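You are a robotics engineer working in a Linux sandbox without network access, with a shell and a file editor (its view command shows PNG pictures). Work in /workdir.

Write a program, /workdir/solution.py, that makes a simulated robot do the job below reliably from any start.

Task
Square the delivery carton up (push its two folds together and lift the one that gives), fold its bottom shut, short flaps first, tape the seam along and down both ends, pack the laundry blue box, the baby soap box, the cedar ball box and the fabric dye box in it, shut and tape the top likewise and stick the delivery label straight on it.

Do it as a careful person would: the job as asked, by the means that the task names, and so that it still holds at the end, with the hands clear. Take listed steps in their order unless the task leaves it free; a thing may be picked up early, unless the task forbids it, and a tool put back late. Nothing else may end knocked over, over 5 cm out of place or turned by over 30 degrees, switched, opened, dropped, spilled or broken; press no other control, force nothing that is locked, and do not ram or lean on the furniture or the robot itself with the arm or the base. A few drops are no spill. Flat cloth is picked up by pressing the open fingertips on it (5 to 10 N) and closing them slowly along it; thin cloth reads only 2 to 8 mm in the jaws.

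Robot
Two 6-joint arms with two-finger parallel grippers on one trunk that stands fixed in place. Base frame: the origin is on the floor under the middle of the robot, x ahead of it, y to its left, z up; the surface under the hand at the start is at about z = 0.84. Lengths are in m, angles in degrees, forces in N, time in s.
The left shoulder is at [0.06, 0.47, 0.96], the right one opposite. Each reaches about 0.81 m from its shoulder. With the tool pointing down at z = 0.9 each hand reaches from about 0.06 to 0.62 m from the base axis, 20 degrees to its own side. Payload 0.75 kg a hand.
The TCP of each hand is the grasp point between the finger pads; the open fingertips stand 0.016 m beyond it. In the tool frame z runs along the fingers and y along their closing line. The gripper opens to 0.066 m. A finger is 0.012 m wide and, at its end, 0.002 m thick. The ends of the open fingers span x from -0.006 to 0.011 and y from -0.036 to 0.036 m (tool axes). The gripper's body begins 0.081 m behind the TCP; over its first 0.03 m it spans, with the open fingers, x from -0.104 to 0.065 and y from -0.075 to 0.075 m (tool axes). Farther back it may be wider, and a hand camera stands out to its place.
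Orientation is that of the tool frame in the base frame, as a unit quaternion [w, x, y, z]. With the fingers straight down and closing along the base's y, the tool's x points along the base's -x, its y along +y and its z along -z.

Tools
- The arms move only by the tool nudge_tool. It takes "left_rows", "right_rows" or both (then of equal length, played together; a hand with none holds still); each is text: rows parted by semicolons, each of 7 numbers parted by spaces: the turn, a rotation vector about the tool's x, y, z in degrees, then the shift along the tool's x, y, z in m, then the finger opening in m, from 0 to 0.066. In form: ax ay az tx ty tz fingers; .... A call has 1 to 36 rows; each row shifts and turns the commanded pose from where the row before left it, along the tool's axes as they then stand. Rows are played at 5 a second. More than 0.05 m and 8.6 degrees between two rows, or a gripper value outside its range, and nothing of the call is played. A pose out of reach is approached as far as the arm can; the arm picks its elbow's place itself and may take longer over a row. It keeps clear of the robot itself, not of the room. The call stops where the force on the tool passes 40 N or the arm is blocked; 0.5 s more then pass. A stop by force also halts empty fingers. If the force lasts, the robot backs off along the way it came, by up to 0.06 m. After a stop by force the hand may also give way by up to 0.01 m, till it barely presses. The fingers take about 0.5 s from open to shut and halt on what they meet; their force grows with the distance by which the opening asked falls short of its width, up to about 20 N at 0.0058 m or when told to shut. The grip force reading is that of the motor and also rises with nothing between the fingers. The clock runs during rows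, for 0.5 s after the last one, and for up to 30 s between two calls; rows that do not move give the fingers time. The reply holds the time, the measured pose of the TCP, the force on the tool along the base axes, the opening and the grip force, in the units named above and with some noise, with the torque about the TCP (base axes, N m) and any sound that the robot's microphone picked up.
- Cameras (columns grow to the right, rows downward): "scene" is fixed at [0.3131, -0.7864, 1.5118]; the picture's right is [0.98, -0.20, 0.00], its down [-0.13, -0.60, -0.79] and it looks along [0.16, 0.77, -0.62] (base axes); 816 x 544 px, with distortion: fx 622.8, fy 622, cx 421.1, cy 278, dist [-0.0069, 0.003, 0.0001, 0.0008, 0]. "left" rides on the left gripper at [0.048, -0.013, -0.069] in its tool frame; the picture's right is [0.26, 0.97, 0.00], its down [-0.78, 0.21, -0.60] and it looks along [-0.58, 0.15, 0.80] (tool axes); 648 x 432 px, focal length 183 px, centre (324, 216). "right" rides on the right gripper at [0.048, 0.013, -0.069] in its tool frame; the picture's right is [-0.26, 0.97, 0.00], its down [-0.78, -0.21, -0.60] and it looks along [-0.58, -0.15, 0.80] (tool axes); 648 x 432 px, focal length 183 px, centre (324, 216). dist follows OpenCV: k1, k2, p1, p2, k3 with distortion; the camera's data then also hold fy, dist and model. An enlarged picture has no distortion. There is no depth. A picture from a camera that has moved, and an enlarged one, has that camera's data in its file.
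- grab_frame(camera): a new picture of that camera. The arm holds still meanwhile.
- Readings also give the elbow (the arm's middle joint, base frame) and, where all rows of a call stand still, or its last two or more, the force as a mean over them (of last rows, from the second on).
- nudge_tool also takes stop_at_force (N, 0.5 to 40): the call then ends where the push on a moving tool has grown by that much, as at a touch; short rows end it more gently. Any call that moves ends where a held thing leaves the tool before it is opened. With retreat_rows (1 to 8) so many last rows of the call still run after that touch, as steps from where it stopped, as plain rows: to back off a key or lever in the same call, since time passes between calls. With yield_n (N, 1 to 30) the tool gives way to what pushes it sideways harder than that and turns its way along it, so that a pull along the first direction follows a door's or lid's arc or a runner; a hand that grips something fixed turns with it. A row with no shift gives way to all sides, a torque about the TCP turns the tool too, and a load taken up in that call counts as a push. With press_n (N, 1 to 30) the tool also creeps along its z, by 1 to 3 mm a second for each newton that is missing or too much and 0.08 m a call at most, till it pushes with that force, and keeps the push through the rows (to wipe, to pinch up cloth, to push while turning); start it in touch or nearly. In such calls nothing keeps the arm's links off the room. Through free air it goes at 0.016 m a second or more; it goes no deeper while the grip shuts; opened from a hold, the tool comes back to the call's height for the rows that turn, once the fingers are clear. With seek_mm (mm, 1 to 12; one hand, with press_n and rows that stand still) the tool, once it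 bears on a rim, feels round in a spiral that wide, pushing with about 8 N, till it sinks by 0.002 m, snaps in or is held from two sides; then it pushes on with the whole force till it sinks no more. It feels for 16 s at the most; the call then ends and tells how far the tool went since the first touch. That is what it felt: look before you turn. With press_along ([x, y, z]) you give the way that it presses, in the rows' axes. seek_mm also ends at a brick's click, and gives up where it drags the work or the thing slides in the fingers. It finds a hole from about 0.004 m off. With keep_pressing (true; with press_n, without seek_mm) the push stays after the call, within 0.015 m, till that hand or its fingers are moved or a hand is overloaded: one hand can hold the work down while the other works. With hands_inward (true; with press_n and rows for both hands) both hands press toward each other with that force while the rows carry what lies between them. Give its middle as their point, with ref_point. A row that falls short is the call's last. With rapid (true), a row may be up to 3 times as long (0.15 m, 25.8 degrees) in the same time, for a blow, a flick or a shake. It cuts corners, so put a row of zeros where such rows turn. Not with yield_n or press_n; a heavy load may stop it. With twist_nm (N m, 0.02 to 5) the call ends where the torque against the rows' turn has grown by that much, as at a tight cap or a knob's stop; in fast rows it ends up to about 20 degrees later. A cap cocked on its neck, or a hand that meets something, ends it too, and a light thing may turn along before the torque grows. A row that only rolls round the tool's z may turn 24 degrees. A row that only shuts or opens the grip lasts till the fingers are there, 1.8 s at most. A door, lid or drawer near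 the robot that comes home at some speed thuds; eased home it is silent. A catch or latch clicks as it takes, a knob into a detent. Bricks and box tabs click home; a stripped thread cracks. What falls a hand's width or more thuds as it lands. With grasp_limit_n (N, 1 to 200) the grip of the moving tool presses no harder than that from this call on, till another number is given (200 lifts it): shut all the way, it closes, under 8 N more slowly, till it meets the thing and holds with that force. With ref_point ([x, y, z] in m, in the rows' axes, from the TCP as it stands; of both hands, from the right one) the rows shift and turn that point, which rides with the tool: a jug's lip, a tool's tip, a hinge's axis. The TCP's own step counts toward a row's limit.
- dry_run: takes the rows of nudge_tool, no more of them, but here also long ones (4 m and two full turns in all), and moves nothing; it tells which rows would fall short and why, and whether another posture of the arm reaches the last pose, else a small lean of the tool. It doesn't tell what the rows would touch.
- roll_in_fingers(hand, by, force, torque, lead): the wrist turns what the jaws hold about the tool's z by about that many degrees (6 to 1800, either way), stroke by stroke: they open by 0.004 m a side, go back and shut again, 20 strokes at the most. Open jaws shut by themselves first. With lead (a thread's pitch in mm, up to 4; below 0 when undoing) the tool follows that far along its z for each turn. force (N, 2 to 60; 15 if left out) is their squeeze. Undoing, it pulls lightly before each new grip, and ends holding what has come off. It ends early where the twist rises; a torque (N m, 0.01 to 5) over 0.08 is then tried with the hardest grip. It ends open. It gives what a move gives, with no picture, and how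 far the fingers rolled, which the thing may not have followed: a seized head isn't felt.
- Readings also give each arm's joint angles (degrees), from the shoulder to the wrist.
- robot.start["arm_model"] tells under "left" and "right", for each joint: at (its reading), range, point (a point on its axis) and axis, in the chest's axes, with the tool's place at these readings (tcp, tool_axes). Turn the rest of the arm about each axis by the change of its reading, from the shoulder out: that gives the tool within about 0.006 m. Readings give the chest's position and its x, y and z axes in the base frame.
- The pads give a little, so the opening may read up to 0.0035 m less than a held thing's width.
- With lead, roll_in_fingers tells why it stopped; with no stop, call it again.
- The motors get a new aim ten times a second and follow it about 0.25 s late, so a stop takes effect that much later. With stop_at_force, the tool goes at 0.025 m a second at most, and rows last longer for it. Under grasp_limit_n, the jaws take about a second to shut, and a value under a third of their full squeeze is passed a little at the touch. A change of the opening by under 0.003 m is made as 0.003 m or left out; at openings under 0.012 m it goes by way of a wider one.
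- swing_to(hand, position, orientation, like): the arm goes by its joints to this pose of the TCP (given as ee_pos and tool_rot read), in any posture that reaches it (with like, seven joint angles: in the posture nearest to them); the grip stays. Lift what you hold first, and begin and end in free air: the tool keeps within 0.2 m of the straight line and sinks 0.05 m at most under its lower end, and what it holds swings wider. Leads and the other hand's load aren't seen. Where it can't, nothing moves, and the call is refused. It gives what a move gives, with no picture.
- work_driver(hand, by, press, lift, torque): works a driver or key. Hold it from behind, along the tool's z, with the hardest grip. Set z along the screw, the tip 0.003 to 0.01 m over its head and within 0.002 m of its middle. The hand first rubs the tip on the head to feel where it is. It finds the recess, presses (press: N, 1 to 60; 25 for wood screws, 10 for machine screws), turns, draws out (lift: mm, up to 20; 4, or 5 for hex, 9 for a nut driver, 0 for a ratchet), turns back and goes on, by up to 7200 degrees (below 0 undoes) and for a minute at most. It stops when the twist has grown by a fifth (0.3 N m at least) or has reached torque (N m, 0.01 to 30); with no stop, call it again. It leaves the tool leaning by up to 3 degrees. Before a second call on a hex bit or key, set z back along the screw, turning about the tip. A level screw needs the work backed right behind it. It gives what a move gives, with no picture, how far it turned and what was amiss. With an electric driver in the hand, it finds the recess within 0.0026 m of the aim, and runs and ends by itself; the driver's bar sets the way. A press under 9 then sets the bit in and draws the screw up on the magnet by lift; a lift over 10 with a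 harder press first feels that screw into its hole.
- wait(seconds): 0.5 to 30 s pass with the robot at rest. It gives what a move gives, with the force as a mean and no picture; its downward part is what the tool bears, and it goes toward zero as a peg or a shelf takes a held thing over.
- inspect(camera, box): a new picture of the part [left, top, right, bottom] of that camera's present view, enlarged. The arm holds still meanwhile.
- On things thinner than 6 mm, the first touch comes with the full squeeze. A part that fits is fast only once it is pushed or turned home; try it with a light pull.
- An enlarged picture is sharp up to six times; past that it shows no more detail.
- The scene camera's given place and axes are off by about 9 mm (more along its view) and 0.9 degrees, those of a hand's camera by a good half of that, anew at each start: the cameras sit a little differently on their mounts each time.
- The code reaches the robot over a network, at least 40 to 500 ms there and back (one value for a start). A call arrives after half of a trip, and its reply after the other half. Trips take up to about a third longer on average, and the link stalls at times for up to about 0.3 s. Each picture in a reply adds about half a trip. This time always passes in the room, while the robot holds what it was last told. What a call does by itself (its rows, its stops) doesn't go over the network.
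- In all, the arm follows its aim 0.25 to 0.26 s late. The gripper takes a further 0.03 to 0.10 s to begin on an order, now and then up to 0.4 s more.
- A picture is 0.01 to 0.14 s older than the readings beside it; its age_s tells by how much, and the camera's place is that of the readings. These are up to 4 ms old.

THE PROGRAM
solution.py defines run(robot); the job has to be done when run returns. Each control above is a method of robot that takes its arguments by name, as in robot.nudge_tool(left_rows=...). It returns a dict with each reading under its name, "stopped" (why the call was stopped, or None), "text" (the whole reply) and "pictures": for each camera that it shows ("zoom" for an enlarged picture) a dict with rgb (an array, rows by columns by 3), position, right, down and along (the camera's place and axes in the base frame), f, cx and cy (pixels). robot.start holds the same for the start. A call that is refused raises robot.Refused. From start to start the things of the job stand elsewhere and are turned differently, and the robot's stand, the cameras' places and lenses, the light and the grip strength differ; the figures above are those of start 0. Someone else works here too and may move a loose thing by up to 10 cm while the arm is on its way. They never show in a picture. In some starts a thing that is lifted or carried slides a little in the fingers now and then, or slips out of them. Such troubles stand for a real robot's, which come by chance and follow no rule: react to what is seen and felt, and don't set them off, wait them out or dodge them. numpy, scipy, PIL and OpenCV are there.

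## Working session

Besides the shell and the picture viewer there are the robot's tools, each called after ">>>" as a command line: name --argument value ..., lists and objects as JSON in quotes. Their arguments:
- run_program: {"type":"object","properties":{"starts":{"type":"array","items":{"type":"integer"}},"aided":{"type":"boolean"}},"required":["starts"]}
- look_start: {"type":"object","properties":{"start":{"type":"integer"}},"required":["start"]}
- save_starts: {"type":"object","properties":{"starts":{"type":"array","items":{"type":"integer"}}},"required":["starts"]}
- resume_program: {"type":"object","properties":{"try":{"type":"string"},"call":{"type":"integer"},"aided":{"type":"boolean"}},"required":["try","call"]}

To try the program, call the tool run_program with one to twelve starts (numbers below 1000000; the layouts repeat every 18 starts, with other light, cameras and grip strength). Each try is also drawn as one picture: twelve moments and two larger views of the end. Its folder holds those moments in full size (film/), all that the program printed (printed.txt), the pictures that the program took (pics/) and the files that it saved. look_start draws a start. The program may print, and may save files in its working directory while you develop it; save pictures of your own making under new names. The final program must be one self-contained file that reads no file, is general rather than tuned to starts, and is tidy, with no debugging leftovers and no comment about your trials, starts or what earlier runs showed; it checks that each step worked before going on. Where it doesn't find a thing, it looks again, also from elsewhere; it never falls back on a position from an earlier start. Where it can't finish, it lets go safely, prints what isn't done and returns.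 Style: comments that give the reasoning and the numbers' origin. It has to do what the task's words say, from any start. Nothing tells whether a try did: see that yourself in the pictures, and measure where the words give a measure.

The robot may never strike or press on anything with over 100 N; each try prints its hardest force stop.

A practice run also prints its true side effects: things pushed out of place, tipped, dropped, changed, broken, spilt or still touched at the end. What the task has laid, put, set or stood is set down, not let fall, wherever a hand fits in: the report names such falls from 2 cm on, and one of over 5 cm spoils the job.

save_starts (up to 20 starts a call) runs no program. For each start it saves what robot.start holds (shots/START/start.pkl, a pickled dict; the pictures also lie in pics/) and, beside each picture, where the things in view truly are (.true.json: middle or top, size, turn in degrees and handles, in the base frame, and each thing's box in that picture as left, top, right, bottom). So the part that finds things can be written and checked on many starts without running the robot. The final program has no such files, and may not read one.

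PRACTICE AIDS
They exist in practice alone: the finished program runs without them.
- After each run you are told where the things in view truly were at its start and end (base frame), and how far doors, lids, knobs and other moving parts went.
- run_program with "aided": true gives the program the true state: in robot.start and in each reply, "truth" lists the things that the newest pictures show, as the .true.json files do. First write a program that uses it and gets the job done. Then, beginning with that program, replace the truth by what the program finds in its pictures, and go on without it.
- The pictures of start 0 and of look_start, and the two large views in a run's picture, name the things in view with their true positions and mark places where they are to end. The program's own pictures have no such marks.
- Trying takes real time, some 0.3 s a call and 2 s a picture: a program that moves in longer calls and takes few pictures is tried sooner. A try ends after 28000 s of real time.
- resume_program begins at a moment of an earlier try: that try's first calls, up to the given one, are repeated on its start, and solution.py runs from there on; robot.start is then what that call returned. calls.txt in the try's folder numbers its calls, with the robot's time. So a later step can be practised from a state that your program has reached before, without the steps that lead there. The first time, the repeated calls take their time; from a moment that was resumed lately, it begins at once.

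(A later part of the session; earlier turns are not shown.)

```bash
cd /workdir; cat src/c_things.py src/d_ways.py src/e_see.py
```

```text
from b_arm import *
# ---------------------------------------------------------------- the things

TABLE = 0.84
CARD = 0.0035
LONG, WIDE, FLAP = 0.22, 0.15, 0.076  # the carton inside, and the length of its flaps
HINGE = (0.0505, 0.0467)  # the long and the short flaps' creases, from the middle of the walls
END, SIDE, LID = LONG / 2 + CARD, WIDE / 2 + CARD, HINGE[0] + CARD / 2  # half the shut carton's outside
BOTTOM, TOP = 0, 1
FAR, RIGHT, NEAR, LEFT = range(4)  # the walls, as the carton stands before the robot


class Carton:
    """Four walls and eight flaps. Its axes: x along the seam, z from bottom to top, from the middle of the walls.

    Walls count round from the one that starts on the table. `shear` is 2 degrees flat and 90 square;
    a flap is at 0 in line with its wall and at 90 shut."""

    name, colours, holder = 'carton', ['card', 'tape'], None

    def __init__(self, pose, shear=2.0, flaps=None):
        self.pose, self.shear = pose, shear
        self.flaps = np.zeros((2, 4)) if flaps is None else np.array(flaps, float)

    def walls(self):
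        """Per wall: the middle of its card, its direction, its outward normal and its length."""
        side = vec(-cosd(self.shear), sind(self.shear), 0) * WIDE
        corners = [LONG / 2 * X - side / 2, -LONG / 2 * X - side / 2, -LONG / 2 * X + side / 2, LONG / 2 * X + side / 2]
        for a, b in zip(corners, corners[1:] + corners[:1]):
            along = unit(b - a)
            out = vec(-along[1], along[0], 0)
            yield (a + b) / 2 + out * CARD / 2, along, out, norm(b - a)

    def blocks(self):
        """Per wall three blocks: the wall, its bottom flap and its top flap."""
        parts = []
        for i, (middle, along, out, length) in enumerate(self.walls()):
            parts.append(block(middle, (length, CARD, 2 * HINGE[i % 2]), np.column_stack([along, out, Z])))
            for end, up in ((BOTTOM, -Z), (TOP, Z)):
                c, s = cosd(self.flaps[end, i]), sind(self.flaps[end, i])
                parts.append(block(middle + up * HINGE[i % 2] + (up * c - out * s) * FLAP / 2,
                                   (length - 2 * CARD, CARD, FLAP),
                                   np.column_stack([along, out * c + up * s, up * c - out * s])))
        return self.pose(np.array(parts))

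    def flap(self, wall, angle):
        """The axes of an upper flap at that angle: along its crease, out to its edge, out of its outer face."""
        middle, along, out, _ = list(self.walls())[wall]
        c, s = cosd(angle), sind(angle)
        return self.pose * Pose(middle + Z * HINGE[wall % 2], np.column_stack([along, Z * c - out * s, out * c + Z * s]))

    def touch(self, wall, angle, along, radius, R, opening, face=1):
        """The tool's pose with the fingers just touching an upper flap, on its outer (1) or inner (-1) face."""
        flap = self.flap(wall, angle)
        pose = tip(flap((along, radius, 0)), R)
        points = (flap.inv() * pose)(finger_points(opening, 5))
        over = (np.abs(points[:, 0]) < (LONG, WIDE)[wall % 2] / 2 - CARD) & (np.abs(points[:, 1] - FLAP / 2) < FLAP / 2)
        return pose + flap.R[:, 2] * face * (CARD / 2 - (points[over, 2] * face).min())

    @property
    def lies(self):
        return abs(self.pose.R[2, 2]) < 0.5

    @property
    def seam(self):
        return heading(self.pose.R[:, 0])


LYING = np.column_stack([Y, Z, X])  # the lying carton's axes in those of its place


def lying(place, shear):
    """The carton lying on its long wall. `place` is the middle of that wall's underside; its x points to the top."""
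    return Carton(place * Pose((0, -cosd(shear) * WIDE / 2, CARD + sind(shear) * WIDE / 2), LYING), shear)


def place_of(carton):
    return carton.pose * lying(Pose(), carton.shear).pose.inv()


# The tape gun's axes: x from the handle to the nose, y toward the roll, from the middle of its outline.
ROLLER, ROLLER_RADIUS = vec(0.141, -0.0495, 0), 0.0125
ROLL, ROLL_RADIUS = vec(0.035, 0.0085, 0), 0.054
HANDLE = vec(-0.072, -0.0165, 0)  # where it is held
GUN_BLOCKS = np.array([span((-0.153, -0.02), (-0.028, -0.005), (-0.015, 0.015)),
                       span((-0.019, 0.089), (-0.046, 0.063), (-0.03, 0.03)),
                       span((0.089, 0.154), (-0.062, -0.01), (-0.03, 0.03))])
# What shows red or orange of it: the handle, and the roll as a prism of 20 sides.
GUN_SHAPE = np.array([span((-0.153, -0.029), (-0.0275, -0.0055), (-0.015, 0.015))]
                     + [block(ROLL, (1.99 * ROLL_RADIUS, 0.315 * ROLL_RADIUS, 0.048), rot_z(a)) for a in range(0, 180, 18)])
BOARD = 0.011  # the boards' thickness
LABEL = vec(0.114, 0.076, 0.0004)
FEEDER = vec(0.118, 0.12, 0.075)
GOODS = (('laundry blue box', 'blue', (0.07, 0.042, 0.036)), ('baby soap box', 'pink', (0.08, 0.046, 0.034)),
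         ('cedar ball box', 'green', (0.074, 0.044, 0.038)), ('fabric dye box', 'purple', (0.066, 0.04, 0.032)))


class Thing:
    """A rigid thing: a cuboid of that size with x along its length, unless its parts are given."""

    def __init__(self, name, colours, size, parts=None, shape=None):
        self.name, self.colours, self.size = name, colours, vec(*size)
        self.parts = block((0, 0, 0), size)[None] if parts is None else parts
        self.shape = self.parts if shape is None else shape  # the parts that have its colours
        self.pose = self.holder = self.in_hand = None

    def blocks(self):
        return (self.holder.pose * self.in_hand if self.holder else self.pose)(self.parts)
from c_things import *
# ---------------------------------------------------------------- ways through the room


def gap_to(arm, q, blocks, held=()):
    """How near the arm, and the points it holds (tool axes), come to any of the blocks."""
    joints, tool = arm.frames(q)
    elbow, wrist = joints[2][0], joints[4][0]
    near = blocks[distances(np.array([tool.p, wrist, (elbow + wrist) / 2]), blocks).min(1) < (0.35 if len(held) else 0.2)]
    if not len(near):
        return 0.06
    hand = arm.points(tool) if not len(held) else np.concatenate([arm.points(tool), tool(held)])
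    # The forearm and the wrist count as a chain of balls.
    chain = np.concatenate([np.linspace(elbow, wrist, 9), np.linspace(wrist, tool.ahead(-0.13).p, 3)])
    radius = np.r_[[0.05], [0.035] * 5, [0.05] * 4, 0.04, 0.035]
    return min(distances(hand, near).min(), (distances(chain, near) - radius).min(), 0.06)


def find_way(arm, start, end, blocks, held=(), clear=0.025):
    """Joint postures from start to end, such that the straight joint moves between them are free."""
    ends = [(q, arm.forward(q), min(clear, gap_to(arm, q, blocks, held) - 0.003)) for q in (start, end)]
    farthest = max([REACH] + [arm.stretch(pose) + 0.002 for _, pose, _ in ends])
    reach = vec(0.6, 0.6, 0.45, 0.2, 0.22, 0.11) * math.pi / 180  # how far a degree of each joint moves the hand

    def free(a, b):
        count = 2 + int(np.abs(a - b) @ reach / 0.02)
        for k in sorted(range(1, count), key=lambda k: -(k & -k)):
            q = a + (b - a) * k / count
            need = min([clear] + [gap + 0.15 * (np.abs(q - at) @ reach) for at, _, gap in ends])
            if gap_to(arm, q, blocks, held) < need:
                return False
        # swing_to refuses a way that strays 0.2 m from the straight line or sinks 0.05 m under its ends.
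        p, r = arm.forward(a).p, arm.forward(b).p
        between = [(k, arm.forward(a + (b - a) * k).p) for k in (0.25, 0.5, 0.75)]
        return all(norm(m - p - (r - p) * k) < 0.17 and m[2] > min(p[2], r[2]) - 0.035 for k, m in between)

    if free(start, end):
        return [end]
    # Postures drawn back and up from each end, then ever more scattered ones, are tried as stations.
    random = np.random.default_rng(0)
    trees = [[(start, [])], [(end, [])]]
    for attempt in range(400):
        side = attempt % 2
        root, path = trees[side][random.integers(len(trees[side])) if attempt > 12 else 0]
        pose = arm.forward(root)
        if attempt < 12:
            back, up = ((0.06, 0.06), (0, 0.1), (0.1, 0), (0.1, 0.15), (0, 0.22), (0.2, 0.2))[attempt // 2]
            q = arm.posture(pose.ahead(-back) + up * Z, root)
        else:
            q = arm.posture(pose + random.normal(0, 0.07, 3) + 0.05 * Z, root)
            if q is not None and attempt % 4 > 1:
                q = q + (trees[1 - side][0][0] - q) * vec(1, 0, 0, 1, 1, 1) * random.random(6)
        if (q is None or len(path) > 2 or arm.stretch(arm.forward(q)) > farthest
                or gap_to(arm, q, blocks, held) < clear or not free(root, q)):
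            continue
        trees[side].append((q, path + [q]))
        for other, rest in sorted(trees[1 - side], key=lambda node: len(node[1]))[:8]:
            if free(q, other):
                first, second = (path + [q], rest) if side == 0 else (rest, path + [q])
                return first + second[::-1] + [end]
    return None


def travel(rig, arm, pose, blocks, like=None, held=()):
    """Bring the hand to a pose in free air, round the blocks and the other arm."""
    other = rig.arms[arm is rig.left]
    blocks = np.concatenate([blocks, other.solid(other.q)])
    postures = arm.postures(pose, 2.0)
    if like is not None:
        postures = sorted(postures, key=lambda q: np.abs(q - like).sum())[:1]
    for end in sorted(postures, key=lambda q: np.abs(q - arm.q).sum()):
        way = find_way(arm, arm.q, end, blocks, held)
        if way:
            for q in way:
                rig.swing(arm, q)
            return
    raise Trouble(f'the {arm.name} hand has no free way to {pose.p.round(3)}')
from d_ways import *
# ---------------------------------------------------------------- pictures

# Colours as log(red/green) and log(blue/green), measured in pictures: the ends of the stretch that each takes up from
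# light to shade, and how far it scatters. Then its least and most brightness; the table's white reads 180 to 255.
COLOURS = {
    'card': ((0.11, -0.22), (0.2, -0.33), 0.085, 22, 240),
    'tan': ((0.12, -0.25), (0.12, -0.25), 0.14, 60, 240),  # card, before a camera's cast is known
    'tape': ((0.29, -0.47), (0.43, -0.95), 0.12, 20, 240),
    'red': ((0.55, 0.02), (1.25, -0.12), 0.17, 20, 240),
    'blue': ((-0.33, 0.45), (-0.9, 0.85), 0.17, 20, 240),
    'pink': ((0.22, 0.16), (0.7, 0.42), 0.1, 30, 255),
    'green': ((-0.3, -0.25), (-0.8, -0.8), 0.15, 20, 240),
    'purple': ((0.17, 0.38), (0.45, 0.85), 0.12, 20, 255),
    'grey': ((-0.1, 0.09), (-0.12, 0.13), 0.075, 40, 150),
    'white': ((-0.02, 0.01), (-0.02, 0.02), 0.09, 140, 300),
    'dark': ((0, 0), (0, 0), 1.0, 1, 70),
}
CARD_TINT = vec(0.125, 0, -0.24)  # how card reads in a camera without a cast


def likeness(rgb, names):
    """From 0 to 1: how much colours look like one of those named."""
    log = np.log(rgb + 4)
    chroma, bright = log[..., ::2] - log[..., 1:2], rgb.mean(-1)
    best = 0
    for name in names:
        start, end, scatter, darkest, brightest = COLOURS[name]
        way = vec(*end) - start
        off = chroma - start
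        off = off - np.clip(off @ way / (way @ way + 1e-9), 0, 1)[..., None] * way
        lit = np.clip((bright / darkest - 0.8) / 0.3, 0, 1) * np.clip((1.1 - bright / brightest) / 0.2, 0, 1)
        best = np.maximum(best, lit / (1 + ((off * off).sum(-1) / scatter ** 2) ** 2))
    return best


def nudged(change, about):
    """The small motion given as a shift in mm and a turn in degrees about a point."""
    return Pose(change[:3] / 1000).turned(change[3:], about + change[:3] / 1000) if change.any() else Pose()


class View:
    """A picture, where its camera truly was, and what of the robot stood in its way."""

    def __init__(self, picture, rig, camera):
        self.camera, self.arm = camera, {arm.name: arm for arm in rig.arms}.get(camera)
        self.rig, self.states = rig, {arm: (arm.read, arm.opening) for arm in rig.arms}
        self.told = Pose(picture['position'], np.column_stack([picture[key] for key in ('right', 'down', 'along')]))
        if self.arm:
            self.told = self.arm.forward(self.arm.read, self.arm.drawn).inv() * self.told
        self.focal = vec(picture['f'], picture.get('fy', picture['f']))
        self.centre, self.lens = vec(picture['cx'], picture['cy']) - 0.5, picture.get('dist')
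        self.raw = cv2.GaussianBlur(picture['rgb'].astype(np.float32), (0, 0), 0.7)
        self.size = vec(*self.raw.shape[1::-1])
        self.update()

    def placed(self, mount, error=None, base=None):
        """The camera's pose, if it sits off by `mount`, its arm's readings lack `error` and the arm stands at `base`."""
        pose = nudged(mount, self.told.p) * self.told
        return self.arm.forward(self.states[self.arm][0] + error, base) * pose if self.arm else pose

    def update(self):
        """Work out colours, pose and hidden parts from the calibration as it now stands."""
        self.rgb = self.raw * np.float32(self.rig.tints[self.camera])
        self.pose = self.placed(self.arm.mount, self.arm.error) if self.arm else self.placed(self.rig.mount)
        self.hidden = np.concatenate([arm.solid(read + arm.error, opening)[-6 if arm is self.arm else 0:]
                                      for arm, (read, opening) in self.states.items()])

    def pixels(self, points, pose=None):
        pose = pose or self.pose
        seen = (points - pose.p) @ pose.R
        flat = seen[..., :2] / np.maximum(seen[..., 2:], 1e-3)
        if self.lens is not None:
            (k1, k2, p1, p2, k3), r = self.lens, np.minimum((flat * flat).sum(-1, keepdims=True), 2)
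            flat = flat * (1 + r * (k1 + r * (k2 + r * k3)) + 2 * (flat @ vec(p2, p1))[..., None]) + r * vec(p2, p1)
        return self.centre + self.focal * flat

    def inside(self, pixels):
        return ((pixels > 3) & (pixels < self.size - 4)).all(-1)

    def sees(self, points, blocks=()):
        hidden = np.concatenate([self.hidden, blocks]) if len(blocks) else self.hidden
        return self.inside(self.pixels(points)) & ~ray_hits(self.pose.p, points, hidden, 0.99)

    def sample(self, pixels, image=None):
        flat = pixels.reshape(-1, pixels.shape[-2], 2).astype(np.float32)
        values = cv2.remap(self.rgb if image is None else image, flat, None, cv2.INTER_LINEAR, borderMode=cv2.BORDER_REPLICATE)
        return values.reshape(pixels.shape[:-1] + values.shape[2:])


class Outline:
    """Points along the outline of some blocks as a camera sees it, each with the way out of it in the picture."""

    def __init__(self, view, blocks, others=(), step=0.008):
        ends = np.array([(8 * i + a, 8 * i + b) for i in range(len(blocks)) for a, b in EDGES])
        corners = blocks.reshape(-1, 3)
        counts = (np.linalg.norm(corners[ends[:, 0]] - corners[ends[:, 1]], axis=1) / step + 0.3).astype(int)
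        self.ends = np.repeat(ends, counts, 0)
        self.share = np.concatenate([(np.arange(n) + 0.5) / n for n in counts if n])[:, None]
        points, along = self.on(blocks), corners[self.ends[:, 1]] - corners[self.ends[:, 0]]
        eye = view.pose.p
        out = np.cross(along, points - eye)
        out /= np.linalg.norm(out, axis=1, keepdims=True) + 1e-12
        inward = ray_hits(eye, points + out * 0.0003, blocks)
        keep = inward != ray_hits(eye, points - out * 0.0003, blocks)
        out[inward] *= -1
        keep[keep] = ~ray_hits(eye, (points + out * 0.006)[keep], blocks)
        self.whole = keep.sum()
        for margin in (-0.003, 0.003):
            keep[keep] = view.sees((points + out * margin)[keep], others)
        self.view, self.ends, self.share, self.points, self.out = view, self.ends[keep], self.share[keep], points[keep], out[keep]
        at = view.pixels(self.points)
        normal = (view.pixels(self.points + along[keep] * 0.001) - at)[:, ::-1] * (1, -1)
        normal /= np.linalg.norm(normal, axis=1, keepdims=True) + 1e-12
        across = ((view.pixels(self.points + self.out * 0.001) - at) * normal).sum(1)
        self.at, self.normal, self.scale = at, normal * np.sign(across)[:, None], np.abs(across) + 1e-3  # px a mm

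    def on(self, blocks):
        corners = blocks.reshape(-1, 3)
        return corners[self.ends[:, 0]] * (1 - self.share) + corners[self.ends[:, 1]] * self.share

    def match(self, colours, reach):
        """Look up to `reach` mm across the outline for where the colour ends. Sets `edge` and `found`."""
        if not len(self.at):
            self.edge, self.found = self.at, np.zeros(0, bool)
            return self
        limit = np.clip(reach * self.scale, 2, 40)[:, None]
        steps = np.arange(-math.ceil(limit.max()) - 4, math.ceil(limit.max()) + 4.1, 0.5)
        line = self.at[:, None] + self.normal[:, None] * steps[:, None]
        rgb = sum(self.view.sample(line + (self.normal[:, ::-1] * (k, -k))[:, None]) for k in (-1.5, 0, 1.5)) / 3
        like = gaussian_filter1d(likeness(rgb, colours), 1.5, axis=1)
        drop = like[:, 4:-12] - like[:, 12:-4]
        best = (drop * (1 - 0.3 * np.abs(steps[8:-8]) / limit) * (np.abs(steps[8:-8]) <= limit)).argmax(1)
        rows = np.arange(len(best))
        # The edge itself is where the colour is halfway between those on either side.
        near = rgb[rows[:, None], best[:, None] + np.arange(3, 14)]
        change = near[:, :2].mean(1) - near[:, -2:].mean(1)
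        share = ((near - near[:, -2:].mean(1)[:, None]) * change[:, None]).sum(2) / ((change ** 2).sum(1)[:, None] + 1e-9)
        offset = steps[best + 8] - 2.75 + 0.5 * np.clip(share, 0, 1).sum(1)
        self.edge, self.found = self.at + self.normal * offset[:, None], drop[rows, best] > 0.4
        return self

    def misses(self, points, pose=None):
        """How many pixels the found edges lie outside these points."""
        return ((self.edge - self.view.pixels(points, pose)) * self.normal).sum(1)[self.found]


def solve(misses, values, spread, prior, tolerance, rounds=4):
    """Least squares that outliers pull little at. `misses` gives pixels; `spread` is how sure the prior is."""
    for _ in range(rounds):
        now = misses(values)
        slopes = np.array([(misses(values + step) - now) * 100 for step in np.diag(spread / 100)]).T
        # Neighbouring points of an outline err alike, so each counts as if it were good to 1.5 px only.
        weight = 1 / (1 + (now / tolerance) ** 2) / max(1.5, tolerance) ** 2
        firmness = slopes.T * weight @ slopes + np.eye(len(values))
        values = values - spread * np.linalg.solve(firmness, slopes.T @ (weight * now) + (values - prior) / spread)
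    return values, spread * np.sqrt(np.diag(np.linalg.inv(firmness)))


def fit(views, shape, prior, spread, colours, others=(), reaches=(14, 8, 4, 3), start=None, step=0.008):
    """Find the values for which the blocks `shape(values)` have the outline that the views show.

    Returns them, how sure each is, and the share of the visible outline that lies on an edge of the right colour."""
    count = len(prior)
    # Each camera may still be a little off: by 1 mm on a hand, and by 2.5 mm over the scene.
    spread = np.r_[spread, np.repeat([0.001 if view.arm else 0.0025 for view in views], 3)]
    prior = np.r_[prior, np.zeros(3 * len(views))]
    values = prior if start is None else np.r_[start, prior[count:]]
    for reach in reaches:
        blocks = shape(values[:count])
        outlines = [Outline(view, blocks, others, step).match(colours, reach) for view in views]

        def misses(values):
            blocks = shape(values[:count])
            return np.concatenate([outline.misses(outline.on(blocks) + shift)
                                   for outline, shift in zip(outlines, values[count:].reshape(-1, 3))])

        values, doubt = solve(misses, values, spread, prior, max(0.6, reach / 6), 3)
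    return values[:count], doubt[:count], (np.abs(misses(values)) < 1.3).sum() / max(sum(len(o.at) for o in outlines), 25)


def sweep_for(views, blocks, colours, reach, turns, others=(), step=0.008):
    """For each turn, the motion on the table that brings the blocks' outline best onto their colour; best first."""
    middle = blocks.mean((0, 1))
    line = np.arange(-round(reach / step), round(reach / step) + 1) * step
    shifts = np.array([(x, y, 0) for x in line for y in line])
    maps = [cv2.GaussianBlur(likeness(view.rgb, colours).astype(np.float32), (0, 0), 1.5) for view in views]
    found = []
    for angle in turns:
        motion, score = Pose().turned(angle * Z, middle), -0.1 * np.linalg.norm(shifts, axis=1)
        for view, image in zip(views, maps):
            outline = Outline(view, motion(blocks), others, step * 2)
            for side in (-1, 1) if len(outline.at) > 3 else ():
                at = view.pixels(outline.points + side * outline.out * step * 0.8 + shifts[:, None])
                score = score - side * (view.sample(at, image) * view.inside(at)).sum(1) / outline.whole
        found.append((score.max(), motion + shifts[score.argmax()]))
    return [motion for _, motion in sorted(found, key=lambda pair: -pair[0])]


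def spot(views, colours, corner, far_corner, height, size):
    """Where, at that height between two corners, a patch of about that size has most of the colours."""
    xs, ys = (np.arange(a, b, 0.008) for a, b in zip(corner, far_corner))
    points = np.array([(x, y, height) for x in xs for y in ys])
    total, count = 0, 1.0
    for view in views:
        seen = view.sees(points)
        total, count = total + seen * likeness(view.sample(view.pixels(points)), colours), count + seen
    score = cv2.blur((total / count).reshape(len(xs), len(ys)), (round(size / 0.008),) * 2)
    return points[score.argmax()]
```

```bash
cd /workdir; cat src/f_calibrate.py src/h_look.py src/l_square.py
```

```text
from e_see import *
# ---------------------------------------------------------------- calibration


def on_table(values, height=TABLE):
    return Pose((values[0], values[1], height), rot_z(values[2]))


def flat_blocks(values):
    return lying(on_table(values), 2).blocks()


def tint_of(views, place):
    """The gains for red, green and blue that take a camera's cast out, judged by the flat carton at that place."""
    points = place([(x, y, 0.01) for x in np.linspace(-0.1, 0.1, 9) for y in np.linspace(-0.23, 0.08, 13)])
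    found = np.log(np.concatenate([view.sample(view.pixels(points), view.raw)[view.sees(points)] for view in views]) + 4)
    cast = np.median(found - found[:, 1:2], 0) - CARD_TINT if len(found) > 15 else 0 * X
    return np.exp(-np.clip(cast, -0.1, 0.1))


def calibrate(rig, views, place):
    """Find what the joints' readings lack and how the cameras sit, from the outline of the flat carton.

    `place` is roughly where that lies. Returns it better, and for each view the share of the outline that agrees."""
    # Per arm: the joints' zeros are off by about 2 degrees, the camera by half of the scene camera's stated 9 mm and
    # 0.9 degrees, and the foot by a few millimetres and tenths of a degree.
    spread = np.r_[np.tile([2.0] * 6 + [4.0] * 3 + [0.6] * 3 + [2.5] * 3 + [0.25] * 2, 2), [9.0] * 3, [0.9] * 3, 0.03, 0.03, 5]
    prior = values = np.r_[np.zeros(40), place]

    def settings(values):
        found = {None: (values[34:40],)}
        for arm, own in zip(rig.arms, (values[:17], values[17:34])):
            found[arm] = own[6:12], own[:6], nudged(np.r_[own[12:], 0], arm.shoulder) * arm.drawn
        return found

    def adopt(values):
        rig.mount = values[34:40]
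        for arm in rig.arms:
            arm.mount, arm.error, arm.base = settings(values)[arm]
        for camera in rig.tints:
            rig.tints[camera] = tint_of([view for view in views if view.camera == camera], on_table(values[40:]))
        for view in views:
            view.update()

    adopt(values)
    for reach in (None, 20, 10, 5, 3):
        blocks, outlines = flat_blocks(values[40:]), []
        for view in views:
            # At first a camera may be off by so much that the outline has to be searched for.
            seen = blocks if reach else sweep_for([view], blocks, ['card'], 0.064, (-8, -4, 0, 4, 8))[0](blocks)
            outlines.append(Outline(view, seen, step=0.012).match(['card', 'dark'], reach or 12))

        def misses(values):
            blocks, found = flat_blocks(values[40:]), settings(values)
            return np.concatenate([line.misses(line.on(blocks), line.view.placed(*found[line.view.arm]))
                                   for line in outlines])

        values = solve(misses, values, spread, prior, max(0.5, (reach or 36) / 6), 3)[0]
        adopt(values)
    blocks = flat_blocks(values[40:])
    return values[40:], [(np.abs(line.misses(line.on(blocks))) < 1.3).sum() / max(len(line.at), 25) for line in outlines]


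def calibration_postures(arm, target, blocks, count=9):
    """Postures as unlike each other as can be from which the hand's camera sees the target, in a handy order."""
    random, found = np.random.default_rng(0), []
    for _ in range(8000):
        R = aim(random.uniform(-130, 130), random.uniform(10, 100), random.choice([0, 0, 90, -90, 180]) + random.uniform(-30, 30))
        # A camera has a free view along the fingers and a little toward the camera block.
        sight = R @ unit(vec(-0.3, 0, 1) + random.uniform(-0.25, 0.25, 3))
        pose = Pose(target - sight * random.uniform(0.17, 0.4), R)
        if (len(found) < 200 and sight[2] < -0.5 and TABLE + 0.15 < pose.p[2] < TABLE + 0.33
                and arm.stretch(pose) < REACH - 0.01):
            found += [q for q in arm.postures(pose, 20) if 15 < q[4] < 100 and abs(q[3]) < 120
                      and gap_to(arm, q, blocks) > 0.04]
    if len(found) < 2 * count:
        raise Trouble(f'the {arm.name} hand cannot get a view of the carton')
    scaled = np.array(found) * vec(2, 2, 2, 0.7, 1, 0.7)
    apart = np.linalg.norm(scaled[:, None] - scaled, axis=2)
    chosen = [0]
    while len(chosen) < count:
        chosen.append(apart[:, chosen].min(1).argmax())
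    way = [arm.q]
    while chosen:
        chosen.sort(key=lambda index: -np.abs(found[index] - way[-1]).max())
        way.append(found[chosen.pop()])
    return way[1:]
from f_calibrate import *
# ---------------------------------------------------------------- looking

PLATFORM = span((-0.3, 0.2), (-0.7, 0.7), (0.7, 0.833))  # what the arms stand on
WORK_AREA = vec(0.47, -0.1, TABLE)  # the middle of what both hands reach; the search for the carton starts here
CAMERA = vec(0.048, 0, -0.069)  # where a hand's camera rides, but for 13 mm to the side
IN_JAWS = vec(8, 1.5, 8, 1.5, 8, 1.5)  # how a held thing may sit off, in tool axes: the jaws fix it along their line
LYING_STILL = vec(15, 15, 0.5, 0.1, 0.1, 8)  # how far a thing on the table may be from its guess: mm and degrees


class Looking:
    def blocks(self, without=None):
        """Everything that stands in the room, as far as it is known."""
        return np.concatenate([self.room, self.things(without)])

    def things(self, without=None, carried=False):
        known = [thing for thing in (self.carton, self.gun, self.label, self.feeder, *self.boards, *self.boxes)
                 if thing and thing.pose and thing is not without and (carried or not thing.holder)]
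        return np.concatenate([np.zeros((0, 8, 3))] + [thing.blocks() for thing in known])

    def travel(self, arm, pose, grip=None, like=None):
        if grip is not None and grip != arm.grip:
            self.rig.move({arm: float(grip)})
        for tries_left in (2, 1, 0):
            try:
                return travel(self.rig, arm, pose, self.blocks(), like, self.held[arm.name])
            except Stopped:
                if not tries_left:
                    raise

    def rest(self, arm):
        """Fold the arm up at its own side, out of the other one's way and of the scene camera's view."""
        q = vec(15 * arm.side, -25, 110, 0, 70, 0)
        self.travel(arm, arm.forward(q), None if arm.load else OPEN, q)

    def shot(self, camera):
        return View(self.rig.take(self.robot.grab_frame(camera=camera))['pictures'][camera], self.rig, camera)

    def watch(self, arm, point, distance, swerve=0, dip=45):
        """Take a picture of a point from about that far, from the arm's own side or `swerve` degrees round."""
        other = self.rig.arms[arm is self.left]
        blocks = np.concatenate([self.blocks(), other.solid(other.q)])
        toward = heading(point - arm.shoulder) + swerve
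        for more, steeper, round_ in itertools.product((0, 0.05, 0.1, 0.18), (0, -12, 12, -24), (0, -20, 20)):
            # The free part of the picture is centred 14 degrees off the fingers' direction.
            eye = Pose(point, aim(toward + round_, dip + steeper)).ahead(-distance - more)
            pose = eye * Pose(R=rot_y(14)) * Pose(-CAMERA)
            q = arm.posture(pose, vec(0, 0, 90, 0, 0, 0))
            if (q is not None and arm.stretch(pose) < REACH and abs(q[4]) > 10
                    and gap_to(arm, q, blocks, self.held[arm.name]) > 0.035):
                if norm(pose.p - arm.pose.p) > 0.015 or np.abs(q - arm.q).max() > 6 or arm.grip < OPEN:
                    self.travel(arm, pose, None if arm.load else OPEN, q)
                break
        return self.shot(arm.name)

    def find_flat_carton(self):
        """Find the flat carton, and calibrate the arms and the cameras on it."""
        rig = self.rig
        for swerve in (0, 25, -25):
            views = [self.watch(arm, WORK_AREA, 0.42, swerve * arm.side, 50) for arm in rig.arms] + [self.shot('scene')]
            start = vec(WORK_AREA[0], WORK_AREA[1] + WIDE / 2, 0)
            found = sweep_for(views, flat_blocks(start), ['tan'], 0.24, range(-24, 25, 8), step=0.012)[0] * on_table(start)
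            place = vec(*found.p[:2], heading(found.R[:, 0]))
            self.carton = lying(found, 2)
            views = []
            for arm, other in (rig.arms, rig.arms[::-1]):
                self.rest(other)
                if arm is self.left:
                    self.rest(arm)
                    views.append(self.shot('scene'))
                for q in calibration_postures(arm, self.carton.pose.p, self.blocks()):
                    self.travel(arm, arm.forward(q), like=q)
                    views.append(self.shot(arm.name))
            place, agreement = calibrate(rig, views, place)
            rig.take({})
            for arm in rig.arms:
                arm.q_goal, arm.goal = arm.q, arm.pose
            self.carton = lying(on_table(place), 2)
            print('calibrated', place, np.round(agreement, 2))
            if min(np.sort(agreement[1:10])[2], np.sort(agreement[10:])[2]) > 0.75:
                return views
        raise Trouble('the flat carton was not found')

    def fit_thing(self, thing, views, guess, spread=LYING_STILL, frame=Pose(), **options):
        """The pose near a guess, both in the axes of `frame`, that agrees best with the views, and how well it does."""
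        def pose(values):
            return nudged(values, guess.p) * guess

        values, _, agreement = fit(views, lambda values: (frame * pose(values))(thing.shape), np.zeros(6), spread,
                                   thing.colours, self.things(thing, True), step=min(0.008, thing.size[1] / 10), **options)
        return pose(values), agreement

    def support(self, point):
        """The height of the table, or of the board, under a point."""
        over = [board for board in self.boards if board.pose
                and (np.abs(board.pose.inv()(point)[:2]) < board.size[:2] / 2).all()]
        return TABLE + BOARD * bool(over)

    def search(self, thing, views, guess, reach, turns, enough=0.6):
        """Look for a thing on the table up to `reach` from a guess. Notes where it is, and tells if it was found."""
        pose, agreement = self.fit_thing(thing, views, guess)
        if agreement < enough + 0.2:
            for motion in sweep_for(views, guess(thing.shape), thing.colours, reach, turns, self.things(thing, True),
                                    min(0.008, thing.size[1] / 8))[:5]:
                pose, agreement = max((pose, agreement), self.fit_thing(thing, views, motion * guess), key=lambda pair: pair[1])
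                if agreement > enough + 0.25:
                    break
        self.seen(thing, views, pose, agreement)
        if agreement > enough:
            thing.pose = pose
        return agreement > enough

    def survey(self):
        """Find everything on the table."""
        views = self.find_flat_carton()
        flat = self.carton.blocks()
        (near, right, _), (far, left, _) = flat.min((0, 1)), flat.max((0, 1))
        over_table = [view for view in views if view.pose.p[0] > near]
        (self.table_edge, self.table_slant), _, agreement = fit(
            over_table, lambda values: Pose((values[0], 0, TABLE), rot_z(values[1]))(span((0, 1), (-1.5, 1.5), (-0.001, 0))[None]),
            vec(near - 0.04, 0), vec(0.05, 1), ['white'], flat, (70, 25, 8, 4), step=0.02)
        print('edge', self.table_edge, agreement)
        corners = (self.table_edge, right - 0.35), (far + 0.1, left + 0.35)
        for swerve in (0, 30, -30):
            roll = spot(views, ['tape'], *corners, TABLE + 0.05, 0.1)
            goods = np.mean([spot(views, box.colours, *corners, TABLE + 0.035, 0.04) for box in self.boxes], 0)
            close = [self.watch(self.right, roll - 0.07 * X, 0.3, swerve + more, dip) for more, dip in ((0, 75), (45, 60))]
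            self.rest(self.right)
            close += [self.watch(self.left, goods + 0.02 * X, 0.3, swerve + more, dip) for more, dip in ((30, 55), (-15, 70))]
            views += close
            found = [self.gun.pose or self.search(self.gun, close[:2], Pose(vec(*(roll - ROLL)[:2], TABLE + BOARD + 0.029)), 0.04, range(-40, 41, 10))]
            for box in self.boxes:
                guess = Pose(spot(close[2:], box.colours, *corners, TABLE + BOARD + box.size[2] / 2, 0.04))
                found.append(box.pose or self.search(box, close[2:] + views[:1], guess, 0.02, range(0, 180, 15)))
            guess = Pose(spot(views, ['dark'], goods[:2] - (0, 0.15), goods[:2] + (0.3, 0.15), TABLE + BOARD + FEEDER[2] / 2, 0.1))
            found.append(self.feeder.pose or self.search(self.feeder, close[2:] + views[:1], guess, 0.05, range(-20, 21, 10), 0.35))
            top = (self.feeder.pose or guess) * Pose((-0.025, 0, FEEDER[2] / 2))
            found.append(self.label.pose or self.search(self.label, close[2:] + views[:1], top, 0.04, range(-10, 11, 5), 0.5))
            for board, middle, pair in zip(self.boards, (roll - ROLL, goods + 0.09 * X), (close[:2], close[2:])):
                found.append(board.pose or self.search(board, pair + views[:1], Pose(vec(*middle[:2], TABLE + BOARD)), 0.06, range(-20, 21, 5), 0.4))
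            if all(found):
                break
        else:
            raise Trouble('not all the things of the job were found')
        # The instruction sheet leans away behind the carton; the hands keep out of that wedge.
        self.room = np.array([PLATFORM, on_table((self.table_edge, 0, self.table_slant))(span((0, 0.8), (-0.9, 0.9), (-0.14, 0))),
                              Pose((far + 0.09, (left + right) / 2, TABLE), rot_y(30))(span((0, 0.2), (-0.25, 0.2), (0, 0.35)))])
        self.gun_home = self.gun.pose

    def see(self, thing, arm, distance=0.24, dip=65):
        """Find a thing that lies on the table anew; someone may have moved it by 0.1 m. Looks from three sides."""
        views = []
        for swerve in (0, 35, -35):
            views.append(self.watch(arm, thing.pose(thing.shape).mean((0, 1)), distance + abs(swerve) / 400, swerve, dip))
            if self.search(thing, views, thing.pose, 0.12 if swerve else 0.02, range(-45, 46, 15)):
                return
        raise Trouble(f'the {thing.name} was not found')

    def stays(self, thing, arm, within=0.004):
        """From where the hand is now, just before it takes a thing: is that still where it was seen?"""
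        before = thing.pose
        return self.search(thing, [self.shot(arm.name)], before, 0.01, (0,), 0.5) and np.abs(
            thing.pose(thing.shape) - before(thing.shape)).max() < within

    def see_held(self, thing, *cameras):
        """Measure how a thing sits in the jaws."""
        views = [self.shot(camera) for camera in cameras]
        pose, agreement = self.fit_thing(thing, views, thing.in_hand, IN_JAWS, thing.holder.pose)
        self.seen(thing, views, thing.holder.pose * pose, agreement)
        if agreement > 0.5:
            thing.in_hand = pose
        return agreement > 0.5

    def fit_carton(self, views, guess, spread=LYING_STILL):
        taped = guess.flaps[BOTTOM].max() > 45
        place = place_of(guess) if guess.lies else guess.pose

        def model(values):
            pose = nudged(values[:6], place.p) * place
            return lying(pose, values[6]) if guess.lies else Carton(pose, values[6], [guess.flaps[BOTTOM], values[7:]])

        prior = np.r_[np.zeros(6), guess.shear, guess.flaps[TOP]]
        spread = np.r_[spread, 0.3 if taped or guess.shear < 5 else 8, [10] * 4]
        values, _, agreement = fit(views, lambda values: model(values).blocks(), prior, spread, guess.colours,
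                                   self.things(self.carton, True), (20, 10, 5, 3))
        return model(values), agreement

    def see_carton(self):
        """Draw both hands back, and find the carton's place and its folds from them."""
        views = []
        for swerve in (0, 25, -25):
            middle = self.carton.blocks().mean((0, 1))
            views += [self.watch(arm, middle, 0.36, swerve, 45) for arm in self.rig.arms if not arm.load]
            views += [] if swerve else [self.shot('scene')]
            carton, agreement = self.fit_carton(views, self.carton)
            if agreement < 0.75:
                for motion in sweep_for(views, self.carton.blocks(), carton.colours, 0.12, range(-30, 31, 10))[:2]:
                    guess = Carton(motion * self.carton.pose, self.carton.shear, self.carton.flaps)
                    carton, agreement = max((carton, agreement), self.fit_carton(views, guess), key=lambda pair: pair[1])
            self.carton = self.seen_carton(views, carton, agreement) or self.carton
            if agreement > 0.6:
                self.carton = carton
                return
        raise Trouble('the carton was not found as it should be')

    def carton_stays(self, within=0.005):
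        """From where the hands are now, just before they touch the carton: is it still where it was seen?"""
        views = [self.shot(camera) for camera in ('left', 'right', 'scene')]
        carton, agreement = self.fit_carton(views, self.carton)
        self.seen_carton(views, carton, agreement)
        if agreement < 0.5 or np.abs(carton.blocks()[::3] - self.carton.blocks()[::3]).max() > within:
            raise Trouble('the carton has been moved')

    def carry(self, arm, thing, mass):
        """Note that the hand now holds the thing."""
        thing.holder, thing.in_hand = arm, arm.pose.inv() * thing.pose
        arm.load = (mass, thing.in_hand.p)
        self.held[arm.name] = thing.in_hand(edge_points(thing.parts, 0.03))

    def let_go(self, thing):
        arm = thing.holder
        thing.pose, thing.holder = arm.pose * thing.in_hand, None
        arm.load, self.held[arm.name] = None, ()

    def seen_carton(self, views, carton, agreement):
        pass

    def seen(self, thing, views, pose, agreement):
        pass
from h_look import *
# ---------------------------------------------------------------- squaring the carton

OVERBEND = 132  # the corners keep six tenths of this; much less lets the tube fall flat again


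def sweep(start, end):
    return np.linspace(start, end, 2 + int(abs(end - start) / 6))


class Squaring:
    def open_tube(self):
        """The left fingertips push against the left fold's flap and hold the lower wall by the 4 mm that its own flap
        stands out. The right ones push the right fold toward them and lift it."""
        rig, left, right = self.rig, self.left, self.right
        place = place_of(self.carton)
        across = -0.04  # lifted any farther from the left hand, the carton would tip and slip from under it

        def lip(x, z):
            """The left tool with its foremost corner x beyond the lower flap's edge."""
            return tip(place((x - HINGE[0] - FLAP + 0.006 * sind(slant), along, z)), place.R @ aim(slant, 42, 90))

        def fold(angle, radius=WIDE - 0.007, dip=None):
            """The right tool with its rear finger at the fold: alone, it fits between that and the tape gun's board."""
            R = place.R @ aim(90, dip or np.interp(angle, (0, 14, 45, 90), (83, 66, 62, 40)), 90)
            return tip(place((across, -LONG / 2 - radius * cosd(angle), 0.003 + radius * sind(angle))) + R[:, 1] * OPEN / 2, R)

        for slant, along in ((-25, 0), (-35, 0), (-45, 0.01), (-55, 0.025), (-62, 0.042), (-62, 0.06)):
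            if left.stretch(lip(0.01, 0)) < REACH:
                break
        gap = distances(place([(across, -LONG / 2 - WIDE, 0.005)]), self.boards[0].blocks()).min()
        beside = fold(0, WIDE + np.clip(gap - 0.007, 0.003, 0.007))
        self.travel(right, beside + 0.05 * Z, OPEN)
        self.travel(left, lip(-0.01, 0.05), 0)
        self.carton_stays()
        rig.move({left: lip(-0.01, 0.012), right: beside + 0.016 * Z}, speed=0.06)
        rig.settle(left, right)
        # The lip is only 3.5 mm high, so the left fingers feel for the table first.
        rig.move({left: left.pressing(lip(-0.01, 0), -3 * Z), right: beside}, speed=0.03)
        table = left.pose.ahead(TIP).p[2] - TABLE
        self.note(f'felt {table:.4f} {slant} gap {gap:.3f}')
        rig.move({left: lip(-0.01, table + 0.008)}, speed=0.03)
        rig.settle(left, within=0.0008)
        rig.move({left: lip(0.007, table + 0.008)}, speed=0.03)
        rig.move({left: left.pressing(lip(0.007, table + CARD), -9 * Z)}, speed=0.03)
        reached = 0
        for angle in (0, 8, 18, 40, OVERBEND):
            self.note(f'lift {reached} {left.pose.ahead(TIP).p[2] - TABLE - table:.4f}')
            if left.pose.ahead(TIP).p[2] < TABLE + table + CARD / 3:
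                break  # the left fingers have dropped off the lip
            rig.move({right: [fold(angle) for angle in sweep(reached, angle)]}, speed=0.07 if angle else 0.03)
            reached = angle
        else:
            self.dwell()
        back = [fold(angle, dip=40) for angle in sweep(OVERBEND, 60)] if reached == OVERBEND else map(fold, sweep(reached, 2))
        rig.move({right: list(back)}, speed=0.07)
        rig.move({right: right.goal.ahead(-0.06), left: [lip(0.004, 0.012), lip(-0.04, 0.03)]}, speed=0.08)
        self.carton = lying(place, 78 if reached == OVERBEND else 3)

    def stand_tube(self, goal):
        """The right jaws reach into the tube and take its upper wall behind the flap's crease. They push it square,
        and stand it on its top flaps at `goal`, with the wall that they hold toward the robot."""
        rig, right = self.rig, self.right
        place, shear = place_of(self.carton), self.carton.shear
        grip = tip(vec(0, WIDE / 2 + CARD / 2, 0.009 - HINGE[0]), EYE)

        def at(angle):
            carton = lying(place, angle)
            return carton.pose * (grip + vec(-cosd(angle), sind(angle) - 1, 0) * WIDE / 2)

        self.travel(right, at(shear).ahead(-0.11), 0.04, like=vec(85, 15, 125, -95, 87, -127))
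        rig.move({right: at(shear).ahead(-0.05)})
        rig.settle(right)
        rig.move({right: [at(shear), 0.0]}, speed=0.08, hold=2)
        if not 0.001 < right.opening < 0.006 and self.real:
            raise Trouble('the wall is not between the jaws')
        # Bent to their stop at 135 degrees, the corners come to rest square. The table's friction holds the lower wall.
        for shift, press in ((-0.035, 5), (0, 8), (0, 8)):
            if shear > 86:
                break
            place = place + shift * Y
            rig.move({right: at(shear) + 0.004 * Z}, speed=0.08)
            rig.move({right: [right.pressing(at(angle), -press * Z) for angle in sweep(shear, 135)]}, speed=0.07)
            self.note('bent')
            self.dwell()
            rig.move({right: [right.pressing(at(angle), -press * Z) for angle in sweep(135, 92)]}, speed=0.07)
            rig.move({right: at(90) + 0.012 * Z}, speed=0.06)
            views = [self.shot(camera) for camera in ('left', 'scene')]
            self.carton = lying(place + 0.012 * Z, 85)
            carton, agreement = self.fit_carton(views, self.carton, vec(5, 15, 3, 1, 1, 2))
            self.seen_carton(views, carton, agreement)
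            shear = carton.shear if agreement > 0.6 else 80
        right.load = (0.12, -grip.p)
        end = Pose(goal.p, goal.R @ np.diag([-1.0, 1, -1])) * grip
        rig.move({right: at(90) + vec(-0.02, -0.02, 0.065)})
        last = right.posture(end + 0.035 * Z, right.q_goal)
        if last is None:
            raise Trouble('the carton cannot be turned upright')
        way = [right.forward(q) for q in np.linspace(right.q_goal, last, 14)]
        rig.move({right: [pose + Z * max(0, TABLE + 0.03 - Carton(pose * grip.inv(), 90).blocks()[..., 2].min())
                          for pose in way]}, speed=0.15)
        self.note('turned')
        rig.move({right: [end + 0.015 * Z, end - 0.001 * Z]}, speed=0.05)
        right.load = None
        rig.move({right: 0.03}, hold=2)
        rig.move({right: end.ahead(-0.1)})
        self.carton = Carton(goal, 90)
```

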